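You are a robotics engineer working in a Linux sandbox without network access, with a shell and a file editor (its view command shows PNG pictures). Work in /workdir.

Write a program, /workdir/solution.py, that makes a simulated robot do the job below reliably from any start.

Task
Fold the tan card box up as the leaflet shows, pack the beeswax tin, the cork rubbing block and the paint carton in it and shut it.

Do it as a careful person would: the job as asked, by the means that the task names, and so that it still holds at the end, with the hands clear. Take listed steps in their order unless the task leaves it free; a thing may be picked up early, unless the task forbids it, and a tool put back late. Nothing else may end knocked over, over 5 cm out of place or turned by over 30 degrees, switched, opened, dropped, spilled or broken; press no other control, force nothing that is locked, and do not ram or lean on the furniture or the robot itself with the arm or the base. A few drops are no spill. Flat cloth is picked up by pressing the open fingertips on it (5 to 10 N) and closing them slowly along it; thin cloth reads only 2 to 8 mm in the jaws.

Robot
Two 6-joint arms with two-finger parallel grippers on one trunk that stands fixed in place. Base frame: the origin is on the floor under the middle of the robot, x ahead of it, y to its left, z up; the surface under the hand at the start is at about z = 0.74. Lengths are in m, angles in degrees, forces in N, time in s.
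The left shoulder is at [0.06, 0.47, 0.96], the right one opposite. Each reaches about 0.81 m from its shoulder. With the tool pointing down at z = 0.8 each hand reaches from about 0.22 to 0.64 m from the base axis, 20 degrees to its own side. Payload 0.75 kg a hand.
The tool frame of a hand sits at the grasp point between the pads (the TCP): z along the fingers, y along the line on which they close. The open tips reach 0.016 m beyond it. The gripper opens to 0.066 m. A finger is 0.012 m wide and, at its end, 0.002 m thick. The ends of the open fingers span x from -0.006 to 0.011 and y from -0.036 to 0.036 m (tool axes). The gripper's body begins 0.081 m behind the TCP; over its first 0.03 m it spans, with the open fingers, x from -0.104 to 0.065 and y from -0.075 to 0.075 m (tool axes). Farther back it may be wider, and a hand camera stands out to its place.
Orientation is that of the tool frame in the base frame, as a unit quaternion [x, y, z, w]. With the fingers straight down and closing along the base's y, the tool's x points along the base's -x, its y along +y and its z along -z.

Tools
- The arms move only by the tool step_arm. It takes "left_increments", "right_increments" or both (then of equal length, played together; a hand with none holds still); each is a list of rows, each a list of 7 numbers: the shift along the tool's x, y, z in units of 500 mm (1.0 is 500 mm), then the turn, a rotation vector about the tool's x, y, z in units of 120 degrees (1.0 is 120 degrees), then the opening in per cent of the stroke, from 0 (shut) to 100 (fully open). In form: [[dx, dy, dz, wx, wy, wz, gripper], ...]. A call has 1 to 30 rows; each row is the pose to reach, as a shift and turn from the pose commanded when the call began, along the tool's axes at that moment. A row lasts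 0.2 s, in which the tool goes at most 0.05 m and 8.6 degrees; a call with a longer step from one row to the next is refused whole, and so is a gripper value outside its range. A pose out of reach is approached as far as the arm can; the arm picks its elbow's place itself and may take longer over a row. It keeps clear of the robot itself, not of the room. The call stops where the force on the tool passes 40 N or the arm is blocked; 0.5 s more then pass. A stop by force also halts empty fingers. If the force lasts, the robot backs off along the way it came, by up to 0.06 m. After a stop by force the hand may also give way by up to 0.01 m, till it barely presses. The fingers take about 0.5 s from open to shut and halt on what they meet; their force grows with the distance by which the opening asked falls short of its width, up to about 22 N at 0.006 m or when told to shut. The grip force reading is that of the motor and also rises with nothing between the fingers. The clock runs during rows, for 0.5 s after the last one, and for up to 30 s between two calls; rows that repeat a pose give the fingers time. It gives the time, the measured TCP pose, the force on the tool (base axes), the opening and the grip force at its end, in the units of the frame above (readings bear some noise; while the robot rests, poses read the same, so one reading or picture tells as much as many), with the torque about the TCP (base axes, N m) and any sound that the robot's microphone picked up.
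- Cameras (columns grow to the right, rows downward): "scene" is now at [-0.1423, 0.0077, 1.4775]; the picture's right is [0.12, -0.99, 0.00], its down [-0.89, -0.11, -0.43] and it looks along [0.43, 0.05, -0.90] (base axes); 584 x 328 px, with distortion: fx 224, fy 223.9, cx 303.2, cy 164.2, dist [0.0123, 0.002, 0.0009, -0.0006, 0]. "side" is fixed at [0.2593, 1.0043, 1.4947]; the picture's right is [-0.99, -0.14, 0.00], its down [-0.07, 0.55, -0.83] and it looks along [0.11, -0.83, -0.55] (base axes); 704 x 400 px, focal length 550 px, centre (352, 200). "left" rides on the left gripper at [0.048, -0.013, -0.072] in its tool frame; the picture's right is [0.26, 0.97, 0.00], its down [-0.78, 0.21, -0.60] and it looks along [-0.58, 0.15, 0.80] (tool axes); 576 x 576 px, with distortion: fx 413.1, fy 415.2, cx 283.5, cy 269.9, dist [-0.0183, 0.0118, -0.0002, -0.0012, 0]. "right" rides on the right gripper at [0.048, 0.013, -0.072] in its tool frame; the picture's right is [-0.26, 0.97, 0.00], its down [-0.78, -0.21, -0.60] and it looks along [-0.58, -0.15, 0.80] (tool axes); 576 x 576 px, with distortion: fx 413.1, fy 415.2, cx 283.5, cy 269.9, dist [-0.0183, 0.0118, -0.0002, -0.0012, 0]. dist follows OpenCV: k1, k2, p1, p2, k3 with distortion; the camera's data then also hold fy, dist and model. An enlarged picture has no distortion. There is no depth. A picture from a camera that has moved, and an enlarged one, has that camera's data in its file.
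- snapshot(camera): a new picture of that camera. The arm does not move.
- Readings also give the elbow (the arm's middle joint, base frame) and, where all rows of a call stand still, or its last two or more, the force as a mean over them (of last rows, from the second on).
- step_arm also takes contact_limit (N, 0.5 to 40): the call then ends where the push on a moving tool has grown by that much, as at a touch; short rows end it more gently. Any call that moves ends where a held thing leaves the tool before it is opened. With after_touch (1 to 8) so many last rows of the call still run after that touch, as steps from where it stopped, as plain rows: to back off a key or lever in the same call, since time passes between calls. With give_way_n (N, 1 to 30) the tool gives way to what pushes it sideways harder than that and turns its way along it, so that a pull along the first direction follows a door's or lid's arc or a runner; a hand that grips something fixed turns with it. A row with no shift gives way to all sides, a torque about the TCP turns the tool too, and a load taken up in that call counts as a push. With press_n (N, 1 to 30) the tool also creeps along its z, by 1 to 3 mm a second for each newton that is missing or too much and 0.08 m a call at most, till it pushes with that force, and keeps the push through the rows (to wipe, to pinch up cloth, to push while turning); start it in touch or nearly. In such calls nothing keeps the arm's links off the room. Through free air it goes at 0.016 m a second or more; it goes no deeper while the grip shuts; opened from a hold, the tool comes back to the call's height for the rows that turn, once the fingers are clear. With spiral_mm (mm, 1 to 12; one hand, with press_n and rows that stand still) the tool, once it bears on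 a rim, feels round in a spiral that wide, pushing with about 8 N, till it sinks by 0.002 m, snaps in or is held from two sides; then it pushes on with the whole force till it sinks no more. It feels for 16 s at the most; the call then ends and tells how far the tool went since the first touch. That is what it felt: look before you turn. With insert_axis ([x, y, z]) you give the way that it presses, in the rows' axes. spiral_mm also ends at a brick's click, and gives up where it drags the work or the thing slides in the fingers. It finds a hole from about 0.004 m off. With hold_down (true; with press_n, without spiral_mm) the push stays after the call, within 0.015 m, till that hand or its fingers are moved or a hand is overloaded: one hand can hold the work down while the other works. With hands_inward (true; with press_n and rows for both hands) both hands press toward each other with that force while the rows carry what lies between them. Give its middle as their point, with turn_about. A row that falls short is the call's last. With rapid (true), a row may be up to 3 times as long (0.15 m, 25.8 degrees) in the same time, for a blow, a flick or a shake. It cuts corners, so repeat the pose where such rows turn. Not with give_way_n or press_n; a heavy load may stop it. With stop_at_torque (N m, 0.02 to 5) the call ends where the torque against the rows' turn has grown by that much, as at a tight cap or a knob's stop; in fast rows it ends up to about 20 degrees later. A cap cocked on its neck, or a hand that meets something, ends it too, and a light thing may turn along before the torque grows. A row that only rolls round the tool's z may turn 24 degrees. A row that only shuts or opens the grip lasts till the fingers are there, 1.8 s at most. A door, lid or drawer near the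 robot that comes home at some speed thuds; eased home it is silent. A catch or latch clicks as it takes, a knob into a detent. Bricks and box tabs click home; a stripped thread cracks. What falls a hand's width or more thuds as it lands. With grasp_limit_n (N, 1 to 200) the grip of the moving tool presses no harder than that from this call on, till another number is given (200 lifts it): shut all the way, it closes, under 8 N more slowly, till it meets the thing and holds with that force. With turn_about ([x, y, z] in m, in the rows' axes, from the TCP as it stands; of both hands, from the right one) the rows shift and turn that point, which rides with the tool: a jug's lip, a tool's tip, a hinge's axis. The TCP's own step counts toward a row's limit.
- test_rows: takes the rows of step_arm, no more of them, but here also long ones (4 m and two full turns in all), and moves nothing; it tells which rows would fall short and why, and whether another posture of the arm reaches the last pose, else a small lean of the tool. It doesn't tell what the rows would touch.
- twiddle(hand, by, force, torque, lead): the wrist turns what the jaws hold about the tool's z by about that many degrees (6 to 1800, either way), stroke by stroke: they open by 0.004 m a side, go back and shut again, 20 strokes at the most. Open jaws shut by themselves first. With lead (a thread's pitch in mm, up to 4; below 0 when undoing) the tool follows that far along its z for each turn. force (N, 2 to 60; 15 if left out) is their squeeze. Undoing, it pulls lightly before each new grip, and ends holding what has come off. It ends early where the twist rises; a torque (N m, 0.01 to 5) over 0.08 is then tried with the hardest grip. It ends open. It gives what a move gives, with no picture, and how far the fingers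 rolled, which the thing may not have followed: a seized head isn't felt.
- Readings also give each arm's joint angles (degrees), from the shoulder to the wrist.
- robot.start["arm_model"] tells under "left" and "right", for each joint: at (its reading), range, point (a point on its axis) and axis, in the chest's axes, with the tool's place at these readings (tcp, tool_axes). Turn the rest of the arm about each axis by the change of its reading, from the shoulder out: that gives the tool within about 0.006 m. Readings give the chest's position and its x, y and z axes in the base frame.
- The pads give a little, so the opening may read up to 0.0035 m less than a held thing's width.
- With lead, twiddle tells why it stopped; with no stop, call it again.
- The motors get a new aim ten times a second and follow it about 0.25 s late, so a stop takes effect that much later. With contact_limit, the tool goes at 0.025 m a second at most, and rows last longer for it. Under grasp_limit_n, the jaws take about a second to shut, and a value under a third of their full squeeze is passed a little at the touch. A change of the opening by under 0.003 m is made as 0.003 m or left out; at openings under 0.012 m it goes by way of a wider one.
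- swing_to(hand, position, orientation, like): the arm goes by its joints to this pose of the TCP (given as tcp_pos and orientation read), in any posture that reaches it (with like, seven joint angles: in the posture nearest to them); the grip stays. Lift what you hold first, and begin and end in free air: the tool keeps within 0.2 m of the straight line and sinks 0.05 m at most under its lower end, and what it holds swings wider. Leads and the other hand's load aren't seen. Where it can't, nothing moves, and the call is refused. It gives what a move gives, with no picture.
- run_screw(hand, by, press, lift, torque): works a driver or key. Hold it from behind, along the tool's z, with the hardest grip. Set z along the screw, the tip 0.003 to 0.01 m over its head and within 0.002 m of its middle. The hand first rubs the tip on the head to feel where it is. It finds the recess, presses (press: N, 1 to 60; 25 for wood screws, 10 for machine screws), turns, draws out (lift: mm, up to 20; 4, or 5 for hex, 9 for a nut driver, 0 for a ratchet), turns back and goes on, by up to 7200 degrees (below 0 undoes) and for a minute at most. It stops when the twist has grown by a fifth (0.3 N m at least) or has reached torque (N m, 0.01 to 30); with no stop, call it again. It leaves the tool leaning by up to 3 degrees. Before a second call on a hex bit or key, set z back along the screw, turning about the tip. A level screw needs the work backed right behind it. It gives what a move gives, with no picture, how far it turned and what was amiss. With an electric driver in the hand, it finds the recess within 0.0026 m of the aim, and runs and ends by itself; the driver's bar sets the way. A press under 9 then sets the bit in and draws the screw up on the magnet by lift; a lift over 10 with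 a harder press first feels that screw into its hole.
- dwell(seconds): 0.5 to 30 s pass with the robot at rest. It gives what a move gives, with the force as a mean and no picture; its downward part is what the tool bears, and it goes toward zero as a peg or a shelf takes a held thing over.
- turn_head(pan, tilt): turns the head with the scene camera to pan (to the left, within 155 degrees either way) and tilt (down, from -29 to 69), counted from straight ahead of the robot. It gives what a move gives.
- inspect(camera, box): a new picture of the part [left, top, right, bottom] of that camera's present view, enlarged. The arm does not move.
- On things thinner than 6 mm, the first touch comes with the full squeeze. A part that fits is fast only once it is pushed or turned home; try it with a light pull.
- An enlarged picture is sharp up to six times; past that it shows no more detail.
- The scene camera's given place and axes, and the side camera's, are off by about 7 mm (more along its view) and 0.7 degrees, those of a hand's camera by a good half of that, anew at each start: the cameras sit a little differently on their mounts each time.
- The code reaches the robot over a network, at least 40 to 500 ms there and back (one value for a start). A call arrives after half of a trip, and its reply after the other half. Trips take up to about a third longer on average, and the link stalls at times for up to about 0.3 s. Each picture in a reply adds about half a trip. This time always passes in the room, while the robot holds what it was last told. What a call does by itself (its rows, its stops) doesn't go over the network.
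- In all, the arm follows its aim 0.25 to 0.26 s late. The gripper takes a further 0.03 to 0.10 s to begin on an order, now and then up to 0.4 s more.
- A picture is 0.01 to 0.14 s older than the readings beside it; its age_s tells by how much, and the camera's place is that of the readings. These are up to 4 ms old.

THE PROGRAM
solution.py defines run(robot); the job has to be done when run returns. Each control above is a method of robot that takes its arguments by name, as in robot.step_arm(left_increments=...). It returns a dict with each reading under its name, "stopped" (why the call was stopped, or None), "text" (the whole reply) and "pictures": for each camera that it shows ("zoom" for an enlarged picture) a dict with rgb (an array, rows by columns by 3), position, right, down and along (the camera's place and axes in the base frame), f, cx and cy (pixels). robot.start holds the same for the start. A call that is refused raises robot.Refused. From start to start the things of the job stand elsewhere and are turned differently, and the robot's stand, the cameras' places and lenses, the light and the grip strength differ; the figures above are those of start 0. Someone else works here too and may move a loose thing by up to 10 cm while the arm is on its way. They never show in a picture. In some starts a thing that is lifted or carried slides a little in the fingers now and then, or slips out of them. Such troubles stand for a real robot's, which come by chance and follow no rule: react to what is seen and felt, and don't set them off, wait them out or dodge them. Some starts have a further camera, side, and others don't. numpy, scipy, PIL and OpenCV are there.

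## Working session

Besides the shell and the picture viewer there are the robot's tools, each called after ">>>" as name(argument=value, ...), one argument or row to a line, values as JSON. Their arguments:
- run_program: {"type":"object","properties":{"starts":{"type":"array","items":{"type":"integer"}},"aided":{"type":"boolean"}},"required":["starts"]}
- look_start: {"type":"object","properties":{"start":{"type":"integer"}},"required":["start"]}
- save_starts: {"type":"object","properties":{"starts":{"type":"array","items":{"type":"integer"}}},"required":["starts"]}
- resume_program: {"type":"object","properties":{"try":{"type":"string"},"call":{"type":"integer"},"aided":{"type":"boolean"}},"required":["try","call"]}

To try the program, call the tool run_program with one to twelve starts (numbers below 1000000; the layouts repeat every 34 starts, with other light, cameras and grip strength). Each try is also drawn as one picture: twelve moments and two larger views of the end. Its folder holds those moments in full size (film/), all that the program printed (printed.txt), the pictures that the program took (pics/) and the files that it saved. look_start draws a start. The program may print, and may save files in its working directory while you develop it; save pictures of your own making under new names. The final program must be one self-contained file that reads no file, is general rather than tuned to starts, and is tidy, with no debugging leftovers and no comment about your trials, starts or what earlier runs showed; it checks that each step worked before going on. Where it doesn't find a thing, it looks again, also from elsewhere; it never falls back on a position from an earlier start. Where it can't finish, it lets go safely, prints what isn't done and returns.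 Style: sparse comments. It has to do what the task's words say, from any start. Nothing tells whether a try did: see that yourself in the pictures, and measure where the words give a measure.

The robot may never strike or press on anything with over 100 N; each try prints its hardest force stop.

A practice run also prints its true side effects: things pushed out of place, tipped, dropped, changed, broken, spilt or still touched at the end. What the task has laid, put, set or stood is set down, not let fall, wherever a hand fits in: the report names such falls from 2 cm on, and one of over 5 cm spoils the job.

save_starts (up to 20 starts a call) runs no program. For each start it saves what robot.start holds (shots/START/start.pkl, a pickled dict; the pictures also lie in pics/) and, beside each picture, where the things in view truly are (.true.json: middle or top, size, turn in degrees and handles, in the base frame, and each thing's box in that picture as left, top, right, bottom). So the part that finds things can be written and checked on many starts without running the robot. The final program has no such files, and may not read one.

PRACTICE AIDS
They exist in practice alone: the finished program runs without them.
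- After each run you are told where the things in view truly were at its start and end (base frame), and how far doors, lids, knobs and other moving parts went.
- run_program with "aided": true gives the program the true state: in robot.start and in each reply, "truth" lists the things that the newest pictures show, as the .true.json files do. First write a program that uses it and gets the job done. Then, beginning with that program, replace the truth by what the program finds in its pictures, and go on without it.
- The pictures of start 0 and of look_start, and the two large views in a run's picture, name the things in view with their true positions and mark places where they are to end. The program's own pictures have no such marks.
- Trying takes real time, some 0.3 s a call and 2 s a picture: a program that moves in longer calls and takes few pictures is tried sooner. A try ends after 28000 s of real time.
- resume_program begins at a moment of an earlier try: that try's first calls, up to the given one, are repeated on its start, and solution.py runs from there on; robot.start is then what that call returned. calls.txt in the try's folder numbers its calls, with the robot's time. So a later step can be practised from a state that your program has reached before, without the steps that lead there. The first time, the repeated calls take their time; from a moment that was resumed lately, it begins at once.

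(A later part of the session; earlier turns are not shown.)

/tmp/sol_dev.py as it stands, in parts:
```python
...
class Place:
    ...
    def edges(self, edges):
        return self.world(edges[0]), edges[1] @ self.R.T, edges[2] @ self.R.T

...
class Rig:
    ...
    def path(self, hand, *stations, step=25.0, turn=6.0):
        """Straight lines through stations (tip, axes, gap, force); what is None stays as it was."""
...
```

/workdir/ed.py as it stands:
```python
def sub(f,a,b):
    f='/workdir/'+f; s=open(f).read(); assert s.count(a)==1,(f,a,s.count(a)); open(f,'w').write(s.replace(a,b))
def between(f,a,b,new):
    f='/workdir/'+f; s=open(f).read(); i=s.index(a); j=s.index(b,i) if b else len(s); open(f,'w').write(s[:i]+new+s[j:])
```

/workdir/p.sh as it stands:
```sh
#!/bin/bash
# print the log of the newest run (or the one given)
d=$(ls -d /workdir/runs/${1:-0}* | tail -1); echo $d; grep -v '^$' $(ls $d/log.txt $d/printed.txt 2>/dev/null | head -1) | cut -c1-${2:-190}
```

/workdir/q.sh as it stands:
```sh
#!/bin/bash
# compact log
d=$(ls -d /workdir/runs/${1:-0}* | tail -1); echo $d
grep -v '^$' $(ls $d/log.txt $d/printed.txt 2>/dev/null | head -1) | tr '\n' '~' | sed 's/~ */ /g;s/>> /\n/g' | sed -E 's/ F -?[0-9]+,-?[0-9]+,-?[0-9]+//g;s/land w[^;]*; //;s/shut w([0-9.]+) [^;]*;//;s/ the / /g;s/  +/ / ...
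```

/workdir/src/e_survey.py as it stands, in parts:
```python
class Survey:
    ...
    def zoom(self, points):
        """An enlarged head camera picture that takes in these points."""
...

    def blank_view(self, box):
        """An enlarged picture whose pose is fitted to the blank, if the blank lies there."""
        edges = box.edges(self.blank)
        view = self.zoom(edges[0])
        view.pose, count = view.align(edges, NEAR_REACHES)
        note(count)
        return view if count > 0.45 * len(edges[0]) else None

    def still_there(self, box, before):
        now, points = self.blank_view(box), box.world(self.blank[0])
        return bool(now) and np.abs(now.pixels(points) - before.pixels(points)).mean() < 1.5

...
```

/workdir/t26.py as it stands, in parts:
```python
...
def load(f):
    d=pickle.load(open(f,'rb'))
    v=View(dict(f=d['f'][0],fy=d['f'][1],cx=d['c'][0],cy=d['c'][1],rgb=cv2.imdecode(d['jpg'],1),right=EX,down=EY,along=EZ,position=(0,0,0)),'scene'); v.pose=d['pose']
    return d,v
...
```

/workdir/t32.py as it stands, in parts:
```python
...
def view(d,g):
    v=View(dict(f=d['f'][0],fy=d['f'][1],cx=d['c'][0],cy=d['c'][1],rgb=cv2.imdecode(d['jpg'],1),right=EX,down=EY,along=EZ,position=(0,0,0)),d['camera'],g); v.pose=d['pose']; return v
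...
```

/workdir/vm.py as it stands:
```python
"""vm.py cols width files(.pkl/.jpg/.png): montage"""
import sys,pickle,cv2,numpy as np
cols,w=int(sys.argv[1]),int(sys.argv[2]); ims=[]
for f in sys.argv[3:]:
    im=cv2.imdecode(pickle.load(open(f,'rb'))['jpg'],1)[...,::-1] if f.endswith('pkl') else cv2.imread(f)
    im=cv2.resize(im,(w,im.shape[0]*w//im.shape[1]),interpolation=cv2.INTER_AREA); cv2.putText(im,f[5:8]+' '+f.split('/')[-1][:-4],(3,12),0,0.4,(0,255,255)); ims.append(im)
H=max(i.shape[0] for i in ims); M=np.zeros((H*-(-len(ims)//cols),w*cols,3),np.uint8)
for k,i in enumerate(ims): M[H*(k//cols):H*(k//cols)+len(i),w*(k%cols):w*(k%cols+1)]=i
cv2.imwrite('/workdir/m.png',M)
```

View /workdir/m.png

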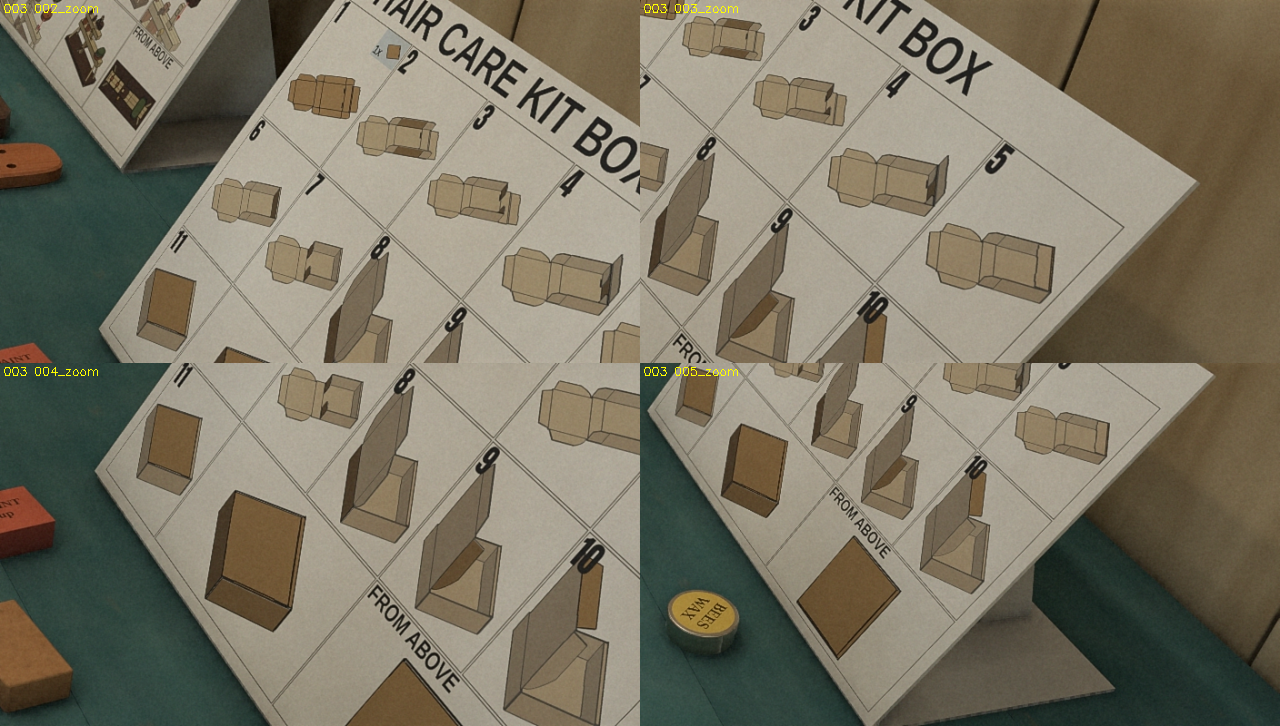

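>>> run_program(
  starts=[1040,1042,1043,1044,1045,1046],
  aided=true,
)

```text
start 1040: the program ran to its end; ended at 1140 s after 524 calls; force stops 0; side effects: none; picture: runs/107_start1040/film.png
truly, at the start (base frame, m): tan card box middle [0.348, -0.057, 0.741], turned 167.0 degrees; beeswax tin middle [0.594, 0.025, 0.75], turned 148.0 degrees; tan card box inside top [0.348, -0.059, 0.743], turned 167.0 degrees; cork rubbing block middle [0.55, -0.195, 0.75], turned 53.0 degrees; paint carton middle [0.52, 0.179, 0.75], turned -169.0 degrees; tan card box inner wall middle [0.387, 0.105, 0.741], turned to -0.0 degrees (shut 90.0, open 0.0); tan card box wall top middle [0.38, 0.078, 0.741], turned to -0.0 degrees (shut 90.0, open 0.0); tan card box front wall middle [0.374, 0.051, 0.741], turned to -0.0 degrees (shut 90.0, open 0.0); tan card box right front ear middle [0.261, 0.079, 0.741], turned to -0.0 degrees (shut 90.0, open 0.0); tan card box left front ear middle [0.487, 0.025, 0.741], turned to -0.0 degrees (shut 90.0, open 0.0); tan card box back wall middle [0.322, -0.166, 0.741], turned to -0.0 degrees (shut 90.0, open 0.0); tan card box left back ear middle [0.435, -0.192, 0.741], turned to 0.0 degrees (shut 90.0, open 0.0); tapered walnut key middle [0.532, 0.361, 0.757], turned -90.0 degrees; tan card box lid middle [0.297, -0.269, 0.741], turned to 0.0 degrees (shut 90.0, open 0.0); tan card box left lid wing middle [0.4, -0.296, 0.741], turned to 0.0 degrees (shut 90.0, open 0.0); tan card box right side middle [0.235, -0.03, 0.741], turned to 0.0 degrees (shut 90.0, open 0.0)
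truly, at the end (base frame, m): tan card box middle [0.33, 0.014, 0.741], turned -179.0 degrees; beeswax tin middle [0.284, 0.013, 0.753], turned -169.0 degrees; tan card box inside top [0.33, 0.013, 0.743], turned -179.0 degrees; cork rubbing block middle [0.367, -0.02, 0.753], turned 0.0 degrees; paint carton middle [0.363, 0.041, 0.753], turned -178.0 degrees; tapered walnut key middle [0.532, 0.403, 0.757], turned -90.0 degrees; tapered walnut key middle [0.532, 0.361, 0.757], turned -90.0 degrees; tapered walnut key middle [0.532, 0.445, 0.757], turned -90.0 degrees; pin rest middle [0.532, 0.445, 0.747], turned -90.0 degrees; walnut treadle bar middle [0.532, 0.487, 0.756], turned -90.0 degrees; brass pivot pin middle [0.529, 0.529, 0.756], turned -90.0 degrees; tan card box wall top middle [0.328, 0.098, 0.791], turned to 84.1 degrees (shut 90.0, open 0.0); tan card box front wall middle [0.328, 0.101, 0.766], turned to 89.4 degrees (shut 90.0, open 0.0); tan card box lid flap middle [0.328, 0.09, 0.774], turned to 89.1 degrees (shut 90.0, open 0.0); tan card box inner wall middle [0.328, 0.094, 0.767], turned to 95.0 degrees (shut 90.0, open 0.0); tan card box right front ear middle [0.265, 0.096, 0.766], turned to 89.6 degrees (shut 90.0, open 0.0)
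truly, parts that move: tan card box inner wall turns from 90 (shut) to 0 (open) degrees: -0 at the start, -0 to 110.5 on the way, 95 at the end; tan card box wall top turns from 90 (shut) to 0 (open) degrees: -0 at the start, -0 to 98 on the way, 84.1 at the end; tan card box front wall turns from 90 (shut) to 0 (open) degrees: -0 at the start, -0.2 to 90.6 on the way, 89.4 at the end; tan card box right front ear turns from 90 (shut) to 0 (open) degrees: -0 at the start, -34.1 to 142.9 on the way, 89.6 at the end; tan card box left front ear turns from 90 (shut) to 0 (open) degrees: -0 at the start, -27.9 to 148.7 on the way, 89.6 at the end; tan card box back wall turns from 90 (shut) to 0 (open) degrees: -0 at the start, -0.6 to 90.5 on the way, 90.5 at the end; tan card box left back ear turns from 90 (shut) to 0 (open) degrees: 0 at the start, -27.9 to 147.8 on the way, 90 at the end; tan card box lid turns from 90 (shut) to 0 (open) degrees: 0 at the start, -2.6 to 90.6 on the way, 90.6 at the end
Trouble in packing the cork rubbing block: the cork rubbing block isn't where it was
DONE
{'moving the box to fold it': 2, 'packing the cork rubbing block': 2} box=330,14,1 RFE=90 FW=89 WT=84 IW=95 FL=89

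start 1042: the program ran to its end; ended at 1454 s after 632 calls; force stops 1, the hardest at 40 N; side effects: none; picture: runs/107_start1042/film.png
truly, at the start (base frame, m): tan card box middle [0.283, -0.014, 0.741], turned -164.0 degrees; beeswax tin middle [0.549, -0.135, 0.75], turned 44.0 degrees; tan card box inside top [0.284, -0.016, 0.743], turned -164.0 degrees; cork rubbing block middle [0.509, -0.007, 0.75], turned -134.0 degrees; paint carton middle [0.581, 0.123, 0.75], turned -81.0 degrees; tan card box left lid wing middle [0.447, -0.196, 0.741], turned to 0.0 degrees (shut 90.0, open 0.0); tan card box lid middle [0.345, -0.223, 0.741], turned to 0.0 degrees (shut 90.0, open 0.0); tan card box left front ear middle [0.363, 0.126, 0.741], turned to -0.0 degrees (shut 90.0, open 0.0); tan card box back wall middle [0.315, -0.121, 0.741], turned to -0.0 degrees (shut 90.0, open 0.0); tan card box left back ear middle [0.426, -0.088, 0.741], turned to 0.0 degrees (shut 90.0, open 0.0); tan card box left side middle [0.395, 0.018, 0.741], turned to 0.0 degrees (shut 90.0, open 0.0); tan card box lid flap middle [0.373, -0.32, 0.741], turned to 0.0 degrees (shut 90.0, open 0.0); tan card box front wall middle [0.252, 0.092, 0.741], turned to -0.0 degrees (shut 90.0, open 0.0); tan card box wall top middle [0.244, 0.119, 0.741], turned to -0.0 degrees (shut 90.0, open 0.0); tan card box right lid wing middle [0.244, -0.256, 0.741], turned to 0.0 degrees (shut 90.0, open 0.0); tan card box inner wall middle [0.236, 0.145, 0.741], turned to 0.0 degrees (shut 90.0, open 0.0)
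truly, at the end (base frame, m): tan card box middle [0.336, 0.013, 0.741], turned 179.0 degrees; beeswax tin middle [0.294, 0.014, 0.753], turned -19.0 degrees; tan card box inside top [0.336, 0.011, 0.743], turned 179.0 degrees; cork rubbing block middle [0.369, -0.024, 0.753], turned 178.0 degrees; paint carton middle [0.373, 0.037, 0.753], turned -1.0 degrees; tapered walnut key middle [0.532, 0.411, 0.757], turned -90.0 degrees; tapered walnut key middle [0.532, 0.453, 0.757], turned -90.0 degrees; tapered walnut key middle [0.532, 0.495, 0.757], turned -90.0 degrees; pin rest middle [0.532, 0.495, 0.747], turned -90.0 degrees; walnut treadle bar middle [0.532, 0.537, 0.756], turned -90.0 degrees; tan card box wall top middle [0.337, 0.097, 0.791], turned to 83.8 degrees (shut 90.0, open 0.0); tan card box front wall middle [0.337, 0.1, 0.766], turned to 89.4 degrees (shut 90.0, open 0.0); tan card box lid flap middle [0.337, 0.088, 0.774], turned to 87.9 degrees (shut 90.0, open 0.0); tan card box inner wall middle [0.337, 0.093, 0.767], turned to 95.3 degrees (shut 90.0, open 0.0); tan card box left front ear middle [0.4, 0.095, 0.766], turned to 89.6 degrees (shut 90.0, open 0.0); tan card box back wall middle [0.335, -0.075, 0.766], turned to 87.3 degrees (shut 90.0, open 0.0)
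truly, parts that move: tan card box left lid wing turns from 90 (shut) to 0 (open) degrees: 0 at the start, 0 to 158.9 on the way, 94.8 at the end; tan card box lid turns from 90 (shut) to 0 (open) degrees: 0 at the start, -2.1 to 91.8 on the way, 91.5 at the end; tan card box left front ear turns from 90 (shut) to 0 (open) degrees: -0 at the start, -34 to 147.2 on the way, 89.6 at the end; tan card box back wall turns from 90 (shut) to 0 (open) degrees: -0 at the start, -0.3 to 90.5 on the way, 87.3 at the end; tan card box left back ear turns from 90 (shut) to 0 (open) degrees: 0 at the start, -34 to 148.5 on the way, 90 at the end; tan card box left side turns from 90 (shut) to 0 (open) degrees: 0 at the start, 0 to 148.2 on the way, 89.5 at the end; tan card box lid flap turns from 90 (shut) to 0 (open) degrees: 0 at the start, 0 to 127 on the way, 87.9 at the end; tan card box front wall turns from 90 (shut) to 0 (open) degrees: -0 at the start, -0.2 to 90.6 on the way, 89.4 at the end
Trouble in folding the front wall: stopped in row 5 (right hand): the force on the tool passed its limit at 40 N (the reading
Trouble in packing the paint carton: something is in the left hand's way
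DONE
{'moving aside the cork rubbing block': 2, 'moving the box to fold it': 5, 'lifting the near side': 2, 'folding the front wall': 2} box=336,13,-1 LFE=90 FW=89 WT=84 IW=95 FL=88

start 1043: the program ran to its end; ended at 168 s after 92 calls; force stops 0; side effects: none; picture: runs/107_start1043/film.png
truly, at the start (base frame, m): tan card box middle [0.345, 0.07, 0.741], turned -179.0 degrees; beeswax tin middle [0.532, -0.18, 0.75], turned 95.0 degrees; tan card box inside top [0.345, 0.068, 0.743], turned -179.0 degrees; cork rubbing block middle [0.548, -0.041, 0.75], turned 154.0 degrees; paint carton middle [0.565, 0.154, 0.75], turned -74.0 degrees; tan card box wall top middle [0.343, 0.209, 0.741], turned to -0.0 degrees (shut 90.0, open 0.0); tan card box front wall middle [0.344, 0.181, 0.741], turned to -0.0 degrees (shut 90.0, open 0.0); tan card box inner wall middle [0.343, 0.236, 0.741], turned to -0.0 degrees (shut 90.0, open 0.0); tan card box left front ear middle [0.46, 0.183, 0.741], turned to -0.0 degrees (shut 90.0, open 0.0); tan card box right front ear middle [0.228, 0.181, 0.741], turned to -0.0 degrees (shut 90.0, open 0.0); tan card box right lid wing middle [0.241, -0.152, 0.741], turned to 0.0 degrees (shut 90.0, open 0.0); tan card box lid middle [0.347, -0.148, 0.741], turned to 0.0 degrees (shut 90.0, open 0.0); tan card box left side middle [0.461, 0.071, 0.741], turned to 0.0 degrees (shut 90.0, open 0.0); tan card box right back ear middle [0.23, -0.042, 0.741], turned to 0.0 degrees (shut 90.0, open 0.0); tan card box back wall middle [0.346, -0.042, 0.741], turned to -0.0 degrees (shut 90.0, open 0.0); tan card box right side middle [0.229, 0.068, 0.741], turned to 0.0 degrees (shut 90.0, open 0.0)
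truly, at the end (base frame, m): tan card box middle [0.345, 0.07, 0.741], turned -179.0 degrees; beeswax tin middle [0.532, -0.18, 0.75], turned 95.0 degrees; tan card box inside top [0.345, 0.068, 0.743], turned -179.0 degrees; cork rubbing block middle [0.548, -0.041, 0.75], turned 154.0 degrees; paint carton middle [0.565, 0.154, 0.75], turned -74.0 degrees; tan card box lid flap middle [0.348, -0.249, 0.741], turned to 0.0 degrees (shut 90.0, open 0.0); tan card box inner wall middle [0.343, 0.236, 0.741], turned to -0.0 degrees (shut 90.0, open 0.0); tapered walnut key middle [0.532, 0.403, 0.757], turned -90.0 degrees; tapered walnut key middle [0.532, 0.445, 0.757], turned -90.0 degrees; tapered walnut key middle [0.532, 0.361, 0.757], turned -90.0 degrees; tan card box wall top middle [0.343, 0.209, 0.741], turned to -0.0 degrees (shut 90.0, open 0.0); pin rest middle [0.532, 0.445, 0.747], turned -90.0 degrees; walnut treadle bar middle [0.532, 0.487, 0.756], turned -90.0 degrees; brass pivot pin middle [0.529, 0.529, 0.756], turned -90.0 degrees; tan card box front wall middle [0.344, 0.181, 0.741], turned to -0.0 degrees (shut 90.0, open 0.0); tan card box right front ear middle [0.228, 0.181, 0.741], turned to -0.0 degrees (shut 90.0, open 0.0)
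truly, parts that move: tan card box wall top turns from 90 (shut) to 0 (open) degrees: -0 at the start, -0 to -0 on the way, -0 at the end; tan card box front wall turns from 90 (shut) to 0 (open) degrees: -0 at the start, -0 to -0 on the way, -0 at the end; tan card box inner wall turns from 90 (shut) to 0 (open) degrees: -0 at the start, -0 to -0 on the way, -0 at the end; tan card box left front ear turns from 90 (shut) to 0 (open) degrees: -0 at the start, -0 to -0 on the way, -0 at the end; tan card box right front ear turns from 90 (shut) to 0 (open) degrees: -0 at the start, -0 to -0 on the way, -0 at the end; tan card box right lid wing turns from 90 (shut) to 0 (open) degrees: 0 at the start, 0 to 0 on the way, 0 at the end; tan card box lid turns from 90 (shut) to 0 (open) degrees: 0 at the start, 0 to 0 on the way, 0 at the end; tan card box left side turns from 90 (shut) to 0 (open) degrees: 0 at the start, 0 to 0 on the way, 0 at the end
FAILED the cameras could not be matched on the blank ['experiment:1878', 'work:1719', 'calibrate:876'] box=345,70,1
{} box=345,70,1

start 1044: the program ran to its end; ended at 1254 s after 589 calls; force stops 0; side effects: none; picture: runs/107_start1044/film.png
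truly, at the start (base frame, m): tan card box middle [0.375, 0.025, 0.741], turned 173.0 degrees; beeswax tin middle [0.552, -0.259, 0.75], turned 133.0 degrees; tan card box inside top [0.375, 0.024, 0.743], turned 173.0 degrees; cork rubbing block middle [0.601, -0.093, 0.75], turned 67.0 degrees; paint carton middle [0.587, 0.087, 0.75], turned -131.0 degrees; tan card box lid middle [0.35, -0.19, 0.741], turned to 0.0 degrees (shut 90.0, open 0.0); tan card box back wall middle [0.362, -0.085, 0.741], turned to -0.0 degrees (shut 90.0, open 0.0); tan card box right lid wing middle [0.244, -0.181, 0.741], turned to 0.0 degrees (shut 90.0, open 0.0); tan card box right back ear middle [0.247, -0.071, 0.741], turned to 0.0 degrees (shut 90.0, open 0.0); tan card box lid flap middle [0.338, -0.291, 0.741], turned to 0.0 degrees (shut 90.0, open 0.0); tan card box left lid wing middle [0.455, -0.206, 0.741], turned to 0.0 degrees (shut 90.0, open 0.0); tan card box right side middle [0.26, 0.039, 0.741], turned to 0.0 degrees (shut 90.0, open 0.0); tan card box right front ear middle [0.273, 0.151, 0.741], turned to -0.0 degrees (shut 90.0, open 0.0); tan card box left back ear middle [0.477, -0.098, 0.741], turned to 0.0 degrees (shut 90.0, open 0.0); tan card box front wall middle [0.388, 0.136, 0.741], turned to -0.0 degrees (shut 90.0, open 0.0); tan card box wall top middle [0.391, 0.164, 0.741], turned to -0.0 degrees (shut 90.0, open 0.0)
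truly, at the end (base frame, m): tan card box middle [0.327, 0.029, 0.741], turned -176.0 degrees; beeswax tin middle [0.284, 0.031, 0.753], turned 117.0 degrees; tan card box inside top [0.328, 0.027, 0.743], turned -176.0 degrees; cork rubbing block middle [0.365, 0.0, 0.753], turned 4.0 degrees; paint carton middle [0.36, 0.065, 0.753], turned -177.0 degrees; tan card box wall top middle [0.322, 0.113, 0.791], turned to 83.6 degrees (shut 90.0, open 0.0); tapered walnut key middle [0.582, 0.403, 0.757], turned -90.0 degrees; tapered walnut key middle [0.582, 0.361, 0.757], turned -90.0 degrees; tapered walnut key middle [0.582, 0.445, 0.757], turned -90.0 degrees; tan card box front wall middle [0.322, 0.116, 0.766], turned to 89.4 degrees (shut 90.0, open 0.0); pin rest middle [0.582, 0.445, 0.747], turned -90.0 degrees; walnut treadle bar middle [0.582, 0.487, 0.756], turned -90.0 degrees; tan card box inner wall middle [0.322, 0.109, 0.767], turned to 95.5 degrees (shut 90.0, open 0.0); tan card box lid flap middle [0.323, 0.104, 0.773], turned to 87.8 degrees (shut 90.0, open 0.0); tan card box left front ear middle [0.384, 0.116, 0.766], turned to 89.6 degrees (shut 90.0, open 0.0); brass pivot pin middle [0.579, 0.529, 0.756], turned -90.0 degrees
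truly, parts that move: tan card box lid turns from 90 (shut) to 0 (open) degrees: 0 at the start, -2.4 to 91.8 on the way, 91.7 at the end; tan card box back wall turns from 90 (shut) to 0 (open) degrees: -0 at the start, -0.5 to 90.5 on the way, 87.3 at the end; tan card box right lid wing turns from 90 (shut) to 0 (open) degrees: 0 at the start, 0 to 149.2 on the way, 88.8 at the end; tan card box right back ear turns from 90 (shut) to 0 (open) degrees: 0 at the start, -42.9 to 147.7 on the way, 90 at the end; tan card box lid flap turns from 90 (shut) to 0 (open) degrees: 0 at the start, 0 to 128.8 on the way, 87.8 at the end; tan card box left lid wing turns from 90 (shut) to 0 (open) degrees: 0 at the start, 0 to 157.9 on the way, 93.5 at the end; tan card box right side turns from 90 (shut) to 0 (open) degrees: 0 at the start, 0 to 150.2 on the way, 89.6 at the end; tan card box right front ear turns from 90 (shut) to 0 (open) degrees: -0 at the start, -43 to 144.2 on the way, 89.6 at the end
DONE
{'moving aside the paint carton': 5, 'moving the box to fold it': 3} box=327,29,4 LFE=90 FW=89 WT=84 IW=96 FL=88

start 1045: the program ran to its end; ended at 1017 s after 540 calls; force stops 0; side effects: none; picture: runs/107_start1045/film.png
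truly, at the start (base frame, m): tan card box middle [0.342, -0.149, 0.741], turned 161.0 degrees; beeswax tin middle [0.562, 0.025, 0.75], turned 177.0 degrees; tan card box inside top [0.341, -0.151, 0.743], turned 161.0 degrees; cork rubbing block middle [0.605, -0.132, 0.75], turned -32.0 degrees; paint carton middle [0.481, 0.129, 0.75], turned -127.0 degrees; tan card box back wall middle [0.305, -0.254, 0.741], turned to -0.0 degrees (shut 90.0, open 0.0); tan card box left back ear middle [0.415, -0.292, 0.741], turned to 0.0 degrees (shut 90.0, open 0.0); tan card box left side middle [0.452, -0.188, 0.741], turned to 0.0 degrees (shut 90.0, open 0.0); tan card box lid middle [0.27, -0.354, 0.741], turned to 0.0 degrees (shut 90.0, open 0.0); tan card box right back ear middle [0.196, -0.216, 0.741], turned to 0.0 degrees (shut 90.0, open 0.0); tan card box right side middle [0.232, -0.111, 0.741], turned to 0.0 degrees (shut 90.0, open 0.0); tan card box left lid wing middle [0.369, -0.392, 0.741], turned to 0.0 degrees (shut 90.0, open 0.0); tan card box front wall middle [0.379, -0.044, 0.741], turned to -0.0 degrees (shut 90.0, open 0.0); tan card box left front ear middle [0.489, -0.081, 0.741], turned to -0.0 degrees (shut 90.0, open 0.0); tan card box wall top middle [0.388, -0.018, 0.741], turned to -0.0 degrees (shut 90.0, open 0.0); tan card box right front ear middle [0.269, -0.005, 0.741], turned to -0.0 degrees (shut 90.0, open 0.0)
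truly, at the end (base frame, m): tan card box middle [0.331, 0.012, 0.741], turned 180.0 degrees; beeswax tin middle [0.288, 0.011, 0.753], turned -138.0 degrees; tan card box inside top [0.331, 0.01, 0.743], turned 180.0 degrees; cork rubbing block middle [0.366, -0.023, 0.753], turned 0.0 degrees; paint carton middle [0.365, 0.039, 0.753], turned -1.0 degrees; tapered walnut key middle [0.532, 0.395, 0.757], turned -90.0 degrees; tapered walnut key middle [0.532, 0.353, 0.757], turned -90.0 degrees; brass pivot pin middle [0.529, 0.479, 0.756], turned -90.0 degrees; walnut treadle bar middle [0.532, 0.437, 0.756], turned -90.0 degrees; pin rest middle [0.532, 0.395, 0.747], turned -90.0 degrees; tapered walnut key middle [0.532, 0.311, 0.757], turned -90.0 degrees; tan card box wall top middle [0.332, 0.095, 0.791], turned to 87.4 degrees (shut 90.0, open 0.0); tan card box front wall middle [0.332, 0.099, 0.766], turned to 89.4 degrees (shut 90.0, open 0.0); tan card box lid flap middle [0.332, 0.087, 0.773], turned to 87.9 degrees (shut 90.0, open 0.0); tan card box inner wall middle [0.332, 0.091, 0.767], turned to 91.7 degrees (shut 90.0, open 0.0); tan card box right front ear middle [0.27, 0.096, 0.766], turned to 89.6 degrees (shut 90.0, open 0.0)
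truly, parts that move: tan card box back wall turns from 90 (shut) to 0 (open) degrees: -0 at the start, -0.6 to 90.5 on the way, 90.5 at the end; tan card box left back ear turns from 90 (shut) to 0 (open) degrees: 0 at the start, -28 to 148.8 on the way, 90 at the end; tan card box left side turns from 90 (shut) to 0 (open) degrees: 0 at the start, 0 to 146.8 on the way, 89.5 at the end; tan card box lid turns from 90 (shut) to 0 (open) degrees: 0 at the start, -2.2 to 91.8 on the way, 91.6 at the end; tan card box right back ear turns from 90 (shut) to 0 (open) degrees: 0 at the start, -29.3 to 148.1 on the way, 90 at the end; tan card box right side turns from 90 (shut) to 0 (open) degrees: 0 at the start, 0 to 147.1 on the way, 89.5 at the end; tan card box left lid wing turns from 90 (shut) to 0 (open) degrees: 0 at the start, 0 to 162 on the way, 96.5 at the end; tan card box front wall turns from 90 (shut) to 0 (open) degrees: -0 at the start, -0.2 to 90.6 on the way, 89.4 at the end
DONE
{'moving the box to fold it': 2} box=331,12,0 RFE=90 FW=89 WT=87 IW=92 FL=88

start 1046: the program ran to its end; ended at 1176 s after 573 calls; force stops 0; side effects: none; picture: runs/107_start1046/film.png
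truly, at the start (base frame, m): tan card box middle [0.313, 0.027, 0.741], turned -168.0 degrees; beeswax tin middle [0.568, -0.14, 0.75], turned 32.0 degrees; tan card box inside top [0.314, 0.025, 0.743], turned -168.0 degrees; cork rubbing block middle [0.505, 0.021, 0.75], turned -80.0 degrees; paint carton middle [0.562, 0.135, 0.75], turned -38.0 degrees; tan card box lid middle [0.36, -0.186, 0.741], turned to 0.0 degrees (shut 90.0, open 0.0); tan card box left lid wing middle [0.464, -0.166, 0.741], turned to 0.0 degrees (shut 90.0, open 0.0); tan card box back wall middle [0.337, -0.082, 0.741], turned to -0.0 degrees (shut 90.0, open 0.0); tan card box left back ear middle [0.45, -0.057, 0.741], turned to 0.0 degrees (shut 90.0, open 0.0); tan card box lid flap middle [0.381, -0.285, 0.741], turned to 0.0 degrees (shut 90.0, open 0.0); tan card box right lid wing middle [0.257, -0.211, 0.741], turned to 0.0 degrees (shut 90.0, open 0.0); tan card box right back ear middle [0.224, -0.106, 0.741], turned to 0.0 degrees (shut 90.0, open 0.0); tan card box left front ear middle [0.403, 0.161, 0.741], turned to -0.0 degrees (shut 90.0, open 0.0); tan card box inner wall middle [0.278, 0.189, 0.741], turned to -0.0 degrees (shut 90.0, open 0.0); tan card box wall top middle [0.284, 0.163, 0.741], turned to -0.0 degrees (shut 90.0, open 0.0); tan card box front wall middle [0.29, 0.135, 0.741], turned to -0.0 degrees (shut 90.0, open 0.0)
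truly, at the end (base frame, m): tan card box middle [0.325, 0.006, 0.741], turned -180.0 degrees; beeswax tin middle [0.278, 0.007, 0.753], turned -8.0 degrees; tan card box inside top [0.325, 0.005, 0.743], turned -180.0 degrees; cork rubbing block middle [0.357, -0.026, 0.753], turned 0.0 degrees; paint carton middle [0.359, 0.032, 0.753], turned 1.0 degrees; tapered walnut key middle [0.532, 0.411, 0.757], turned -90.0 degrees; tapered walnut key middle [0.532, 0.453, 0.757], turned -90.0 degrees; tapered walnut key middle [0.532, 0.495, 0.757], turned -90.0 degrees; pin rest middle [0.532, 0.495, 0.747], turned -90.0 degrees; walnut treadle bar middle [0.532, 0.537, 0.756], turned -90.0 degrees; brass pivot pin middle [0.529, 0.579, 0.756], turned -90.0 degrees; tan card box wall top middle [0.325, 0.09, 0.791], turned to 83.9 degrees (shut 90.0, open 0.0); tan card box front wall middle [0.325, 0.093, 0.766], turned to 89.4 degrees (shut 90.0, open 0.0); tan card box lid flap middle [0.325, 0.082, 0.774], turned to 88.0 degrees (shut 90.0, open 0.0); tan card box inner wall middle [0.325, 0.086, 0.767], turned to 95.3 degrees (shut 90.0, open 0.0); tan card box right front ear middle [0.262, 0.09, 0.766], turned to 89.6 degrees (shut 90.0, open 0.0)
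truly, parts that move: tan card box lid turns from 90 (shut) to 0 (open) degrees: 0 at the start, -1.8 to 91.8 on the way, 91.4 at the end; tan card box left lid wing turns from 90 (shut) to 0 (open) degrees: 0 at the start, 0 to 159.7 on the way, 95.1 at the end; tan card box back wall turns from 90 (shut) to 0 (open) degrees: -0 at the start, -0.3 to 90.5 on the way, 90.5 at the end; tan card box left back ear turns from 90 (shut) to 0 (open) degrees: 0 at the start, -27.9 to 149.2 on the way, 90 at the end; tan card box lid flap turns from 90 (shut) to 0 (open) degrees: 0 at the start, 0 to 130 on the way, 88 at the end; tan card box right lid wing turns from 90 (shut) to 0 (open) degrees: 0 at the start, 0 to 152.1 on the way, 90.6 at the end; tan card box right back ear turns from 90 (shut) to 0 (open) degrees: 0 at the start, -36.5 to 146.2 on the way, 90 at the end; tan card box left front ear turns from 90 (shut) to 0 (open) degrees: -0 at the start, -27.9 to 146.7 on the way, 89.6 at the end
DONE
{'moving the box to fold it': 3, 'lifting the inner wall': 2, 'folding the front wall': 2} box=325,6,0 RFE=90 FW=89 WT=84 IW=95 FL=88
```

```bash
cd /workdir; ./p.sh 107_start1043 1500; ./q.sh 107_start1044 260 | grep "moving aside"; ./q.sh 107_start1042 360 | grep -A1 Trouble;  ./q.sh 107_start1046 400 | grep "front wall\|inner wall"; ls runs/107_start1043/pics | grep png | head -24 | tr '\n' ' '
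```

```text
/workdir/runs/107_start1043
(swing left [ 1.8 -0.7  4.2]) (swing right [ 1.3 -1.3  4.9]) 340 240  130 205 199 133 115 192  119 166 178 93 83 139 339 243  130 204 202 132 115 197  122 165 181 63 81 132 340 247  129 202 200 132 116 198  119 166 174 64 79 94 
FAILED the cameras could not be matched on the blank ['experiment:1878', 'work:1719', 'calibrate:876'] box=345,70,1
clock 167 real 261 cpu 7
moving aside PC slide PC left (0, -16, 0) 505 pressed m 0,1,1 w16 dragged m -7,-11,1 w16 {left hand out of reach, approached as far as arm can: row 1 (row 1: arm can't take that pose from this posture; short by 0.009 m and 2.0 degrees)} (short 0.009) (swing le
moving aside PC slide PC left (0, -16, 0) 505 pressed m 1,1,1 w16 dragged m -7,-10,1 w16 {left hand out of reach, approached as far as arm can: row 1 (row 1: arm can't take that pose from this posture; short by 0.009 m and 2.0 degrees)} (short 0.009) (swing le
moving aside PC slide PC left (0, -16, 0) 505 pressed m -1,2,1 w16 dragged m -6,-10,1 w16 = (377,28,-6.5) #70 
moving aside PC slide PC left (0, -16, 0) 505 pressed m 0,1,1 w16 dragged m -6,-11,1 w16 = (377,28,-6.5) #81 
moving aside PC slide PC left (0, -16, 0) 560 pressed m 1,1,1 w16 dragged m -3,-8,1 w16 = (377,28,-6.5) #92 
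moving aside BT slide BT right (8, -8, 0) 560 pressed m 0,0,3 w16 dragged m 3,-4,3 w16 = (377,28,-6.5) #105 
folding front wall Trouble in folding front wall: stopped in row 5 (right hand): force on tool passed its limit at 40 N (the reading (swing left [ 0.3 -0.6 3. ]) (swing right [1.7 0.8 1.2]) = (380,26,1.7) front 8(1) top 3(8) inner 3(9) WT=8 IW=9 #305 
moving box to fold it = (381,44,0.3) RFE=84 #320 
--
packing PC gripped g15 m -1,0,1 w41 over m -1,-1,-1 w41 down m -1,-1,8 w41 Trouble in packing PC: something is in left hand's way = (328,8,-1.6) #566 
fetching CB slide CB right (-96, -56, 0) 560 pressed m 2,1,4 w16 dragged m -5,-1,-6 w16 = (328,8,-1.7) #577 
lifting inner wall sight 54 [-0.7 -2.3 2.1] up from 64 ff0 m 1,0,-2 w46 LS=88 WT=1 = (369,48,3.4) inner 10(0) #223 
folding front wall inner m 1,4,-2 w27 RFE=87 WT=0 shut g26 m 1,-2,2 w0 open m 1,3,2 w19 = (374,45,1.1) front 4(0) top 3(0) inner 3(0) #259 
lifting inner wall sight 45 [-0.8 -7.9 12.2] up from 61 ff9 m 1,0,2 w58 WT=16 IW=26 = (375,37,1.3) inner 6(10) WT=3 IW=10 #273 
folding front wall inner m 0,-1,2 w27 LS=90 RS=90 LFE=90 RFE=90 FW=90 WT=98 IW=57 (slipped off) shut g33 m 3,-1,5 w9 TILT1 LS=88 RS=89 WT=70 IW=110 BW=1 open m 2,-2,6 w29 LS=89 WT=77 IW=102 BW=0 (swing left [-2.3 -0.8 3.2]) (swing right [ 0.2 -0.4 3.7]) = (377,37,0.3) front 89(90) top 86(77) inner 94(102) #296 
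seating front wall [heard click, click] pressed m -1,1,1 w50 WT=84 IW=95 = (376,38,0.2) #303 
000_left.png 000_right.png 000_scene.png 000_side.png 006_scene.png 007_zoom.png 008_zoom.png 010_left.png 013_left.png 015_left.png 018_left.png 021_left.png 023_left.png 027_right.png 030_right.png 032_right.png 035_right.png 038_right.png 040_right.png 043_zoom.png 044_zoom.png 045_zoom.png 047_left.png 050_left.png 
```

```bash
cd /workdir && R=runs/107_start1043/pics; for n in 008 043; do python3 -c "
import json;d=json.load(open('$R/${n}_zoom.json'));print({k:d[k] for k in d if k in('position','right','along','f','cx','cy')})"; done; python3 vm.py 2 500 $R/008_zoom.png $R/043_zoom.png
```

```text
{'position': [-0.1267, 0.0, 1.4932], 'right': [0.0002, -1.0, 0.0], 'along': [0.6168, 0.0001, -0.7871], 'f': 852.4, 'cx': 273.5, 'cy': 73.1}
{'position': [-0.1267, 0.0, 1.4932], 'right': [0.0002, -1.0, 0.0], 'along': [0.6168, 0.0001, -0.7871], 'f': 852.4, 'cx': 273.5, 'cy': 73.1}
```

View /workdir/m.png

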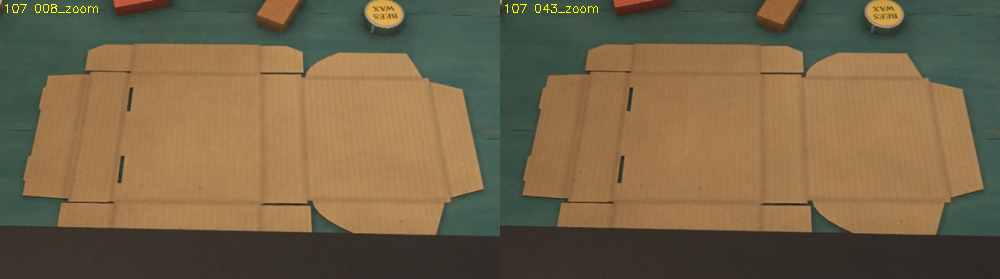

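```bash
cd /workdir && cat > /tmp/e.py <<'E'
import sys; sys.path.insert(0,'/workdir')
from ed import sub
sub('src/e_survey.py','def blank_view(self, box):','def blank_view(self, box, pose=None):')
sub('src/e_survey.py','''        view = self.zoom(edges[0])
''','''        view = self.zoom(edges[0])
        view.pose = pose or view.pose
''')
sub('src/e_survey.py','now, points = self.blank_view(box), box','now, points = self.blank_view(box, before.pose), box')
E
python3 /tmp/e.py; ./p.sh 107_start1044 200 | sed -n 3,34p | grep -v "^  pressed\|out of reach"; ./p.sh 107_start1042 200 | grep -A7 "packing the paint"; grep -h "gripped.*down\|down m" runs/10[5-7]*/log.txt | grep -o "down m [-0-9,]* w[45][0-9]" | awk -F'[, ]' '{print $5}' | sort -n | uniq -c | tr '\n' ';'
```

```text
  pain (590,92,48.0) 0.95 e[3. 5.] cork (602,-87,68.0) 0.97 e[1. 6.] bees (554,-252,-102.0) 0.99 e[2. 7.] 
>> moving aside the paint carton slide paint carton left (0, -16, 0) 505 pain (586,91,48.0) 0.94 e[-1.  4.] 
  = (377,28,-6.5)  #47 
>> moving aside the paint carton slide paint carton left (0, -16, 0) 505 pain (587,91,50.0) 0.95 e[0. 4.] 
  = (377,28,-6.5)  #59 
>> moving aside the paint carton slide paint carton left (0, -16, 0) 505 pain (587,91,48.0) 0.95 e[0. 4.] 
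  dragged m -6,-10,1 w16 F -9,6,10  
  = (377,28,-6.5)  #70 
>> moving aside the paint carton slide paint carton left (0, -16, 0) 505 pain (586,92,48.0) 0.94 e[-1.  5.] 
  dragged m -6,-11,1 w16 F -9,7,10  
  = (377,28,-6.5)  #81 
>> moving aside the paint carton slide paint carton left (0, -16, 0) 560 pain (587,91,50.0) 0.94 e[0. 5.] 
  dragged m -3,-8,1 w16 F 3,1,10  
  = (377,28,-6.5)  #92 
  pain (586,64,46.0) 0.95 e[3. 5.] 
>> moving aside the beeswax tin slide beeswax tin right (8, -8, 0) 560 bees (555,-254,-102.0) 0.99 e[3. 5.] 
  dragged m 3,-4,3 w16 F -12,-5,10  
  = (377,28,-6.5)  #105 bees (569,-266,-102.0) 0.99 e[3. 7.] 
>> moving the box to fold it 
  = (397,46,-1.8) box=394,43,-2 #120 
>> lifting the near side sight 157 [ 0.2 -0.5 -0.3] land w65.9 g0 in 78.0,5.1 out 143.7,0.0 Fz13; shut w60.3 g11 in 81.1,2.6 out 141.3,-0.1 Fz24; 
  up from 60 ff10 m 0,-1,0 w57 F -19,10,27 box=399,41,-2 RS=38 
  = (404,44,-1.9) near side 20(18) box=402,40,-2 #136 
>> moving the box to fold it 
>> packing the paint carton pain (516,170,-80.0) 0.91 e[-5.  1.] 
  gripped g15 m -1,0,1 w41 F 16,-10,0  
  over m -1,-1,-1 w41 F -9,12,0  
  down m -1,-1,8 w41 F -5,6,13 box=333,7,-2 Trouble in packing the paint carton: something is in the left hand's way
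  = (328,8,-1.6)  #566 
  pain (367,32,-6.0) 0.93 e[-3.  2.] 
>> fetching the cork rubbing block slide cork rubbing block right (-96, -56, 0) 560 cork (581,-58,46.0) 0.94 e[-8.  1.] 
  pressed m 2,1,4 w16 F -7,-5,11  
  dragged m -5,-1,-6 w16 F -3,-3,-3  
  = (328,8,-1.7)  #577 cork (482,-117,54.0) 0.97 e[-7.  3.] 
>> packing the cork rubbing block cork (483,-119,56.0) 0.92 e[-6.  1.] 
      1 -3;      1 -2;      3 -1;      9 0;      4 1;      3 2;      6 3;      2 4;      1 5;      1 7;      1 8;
```

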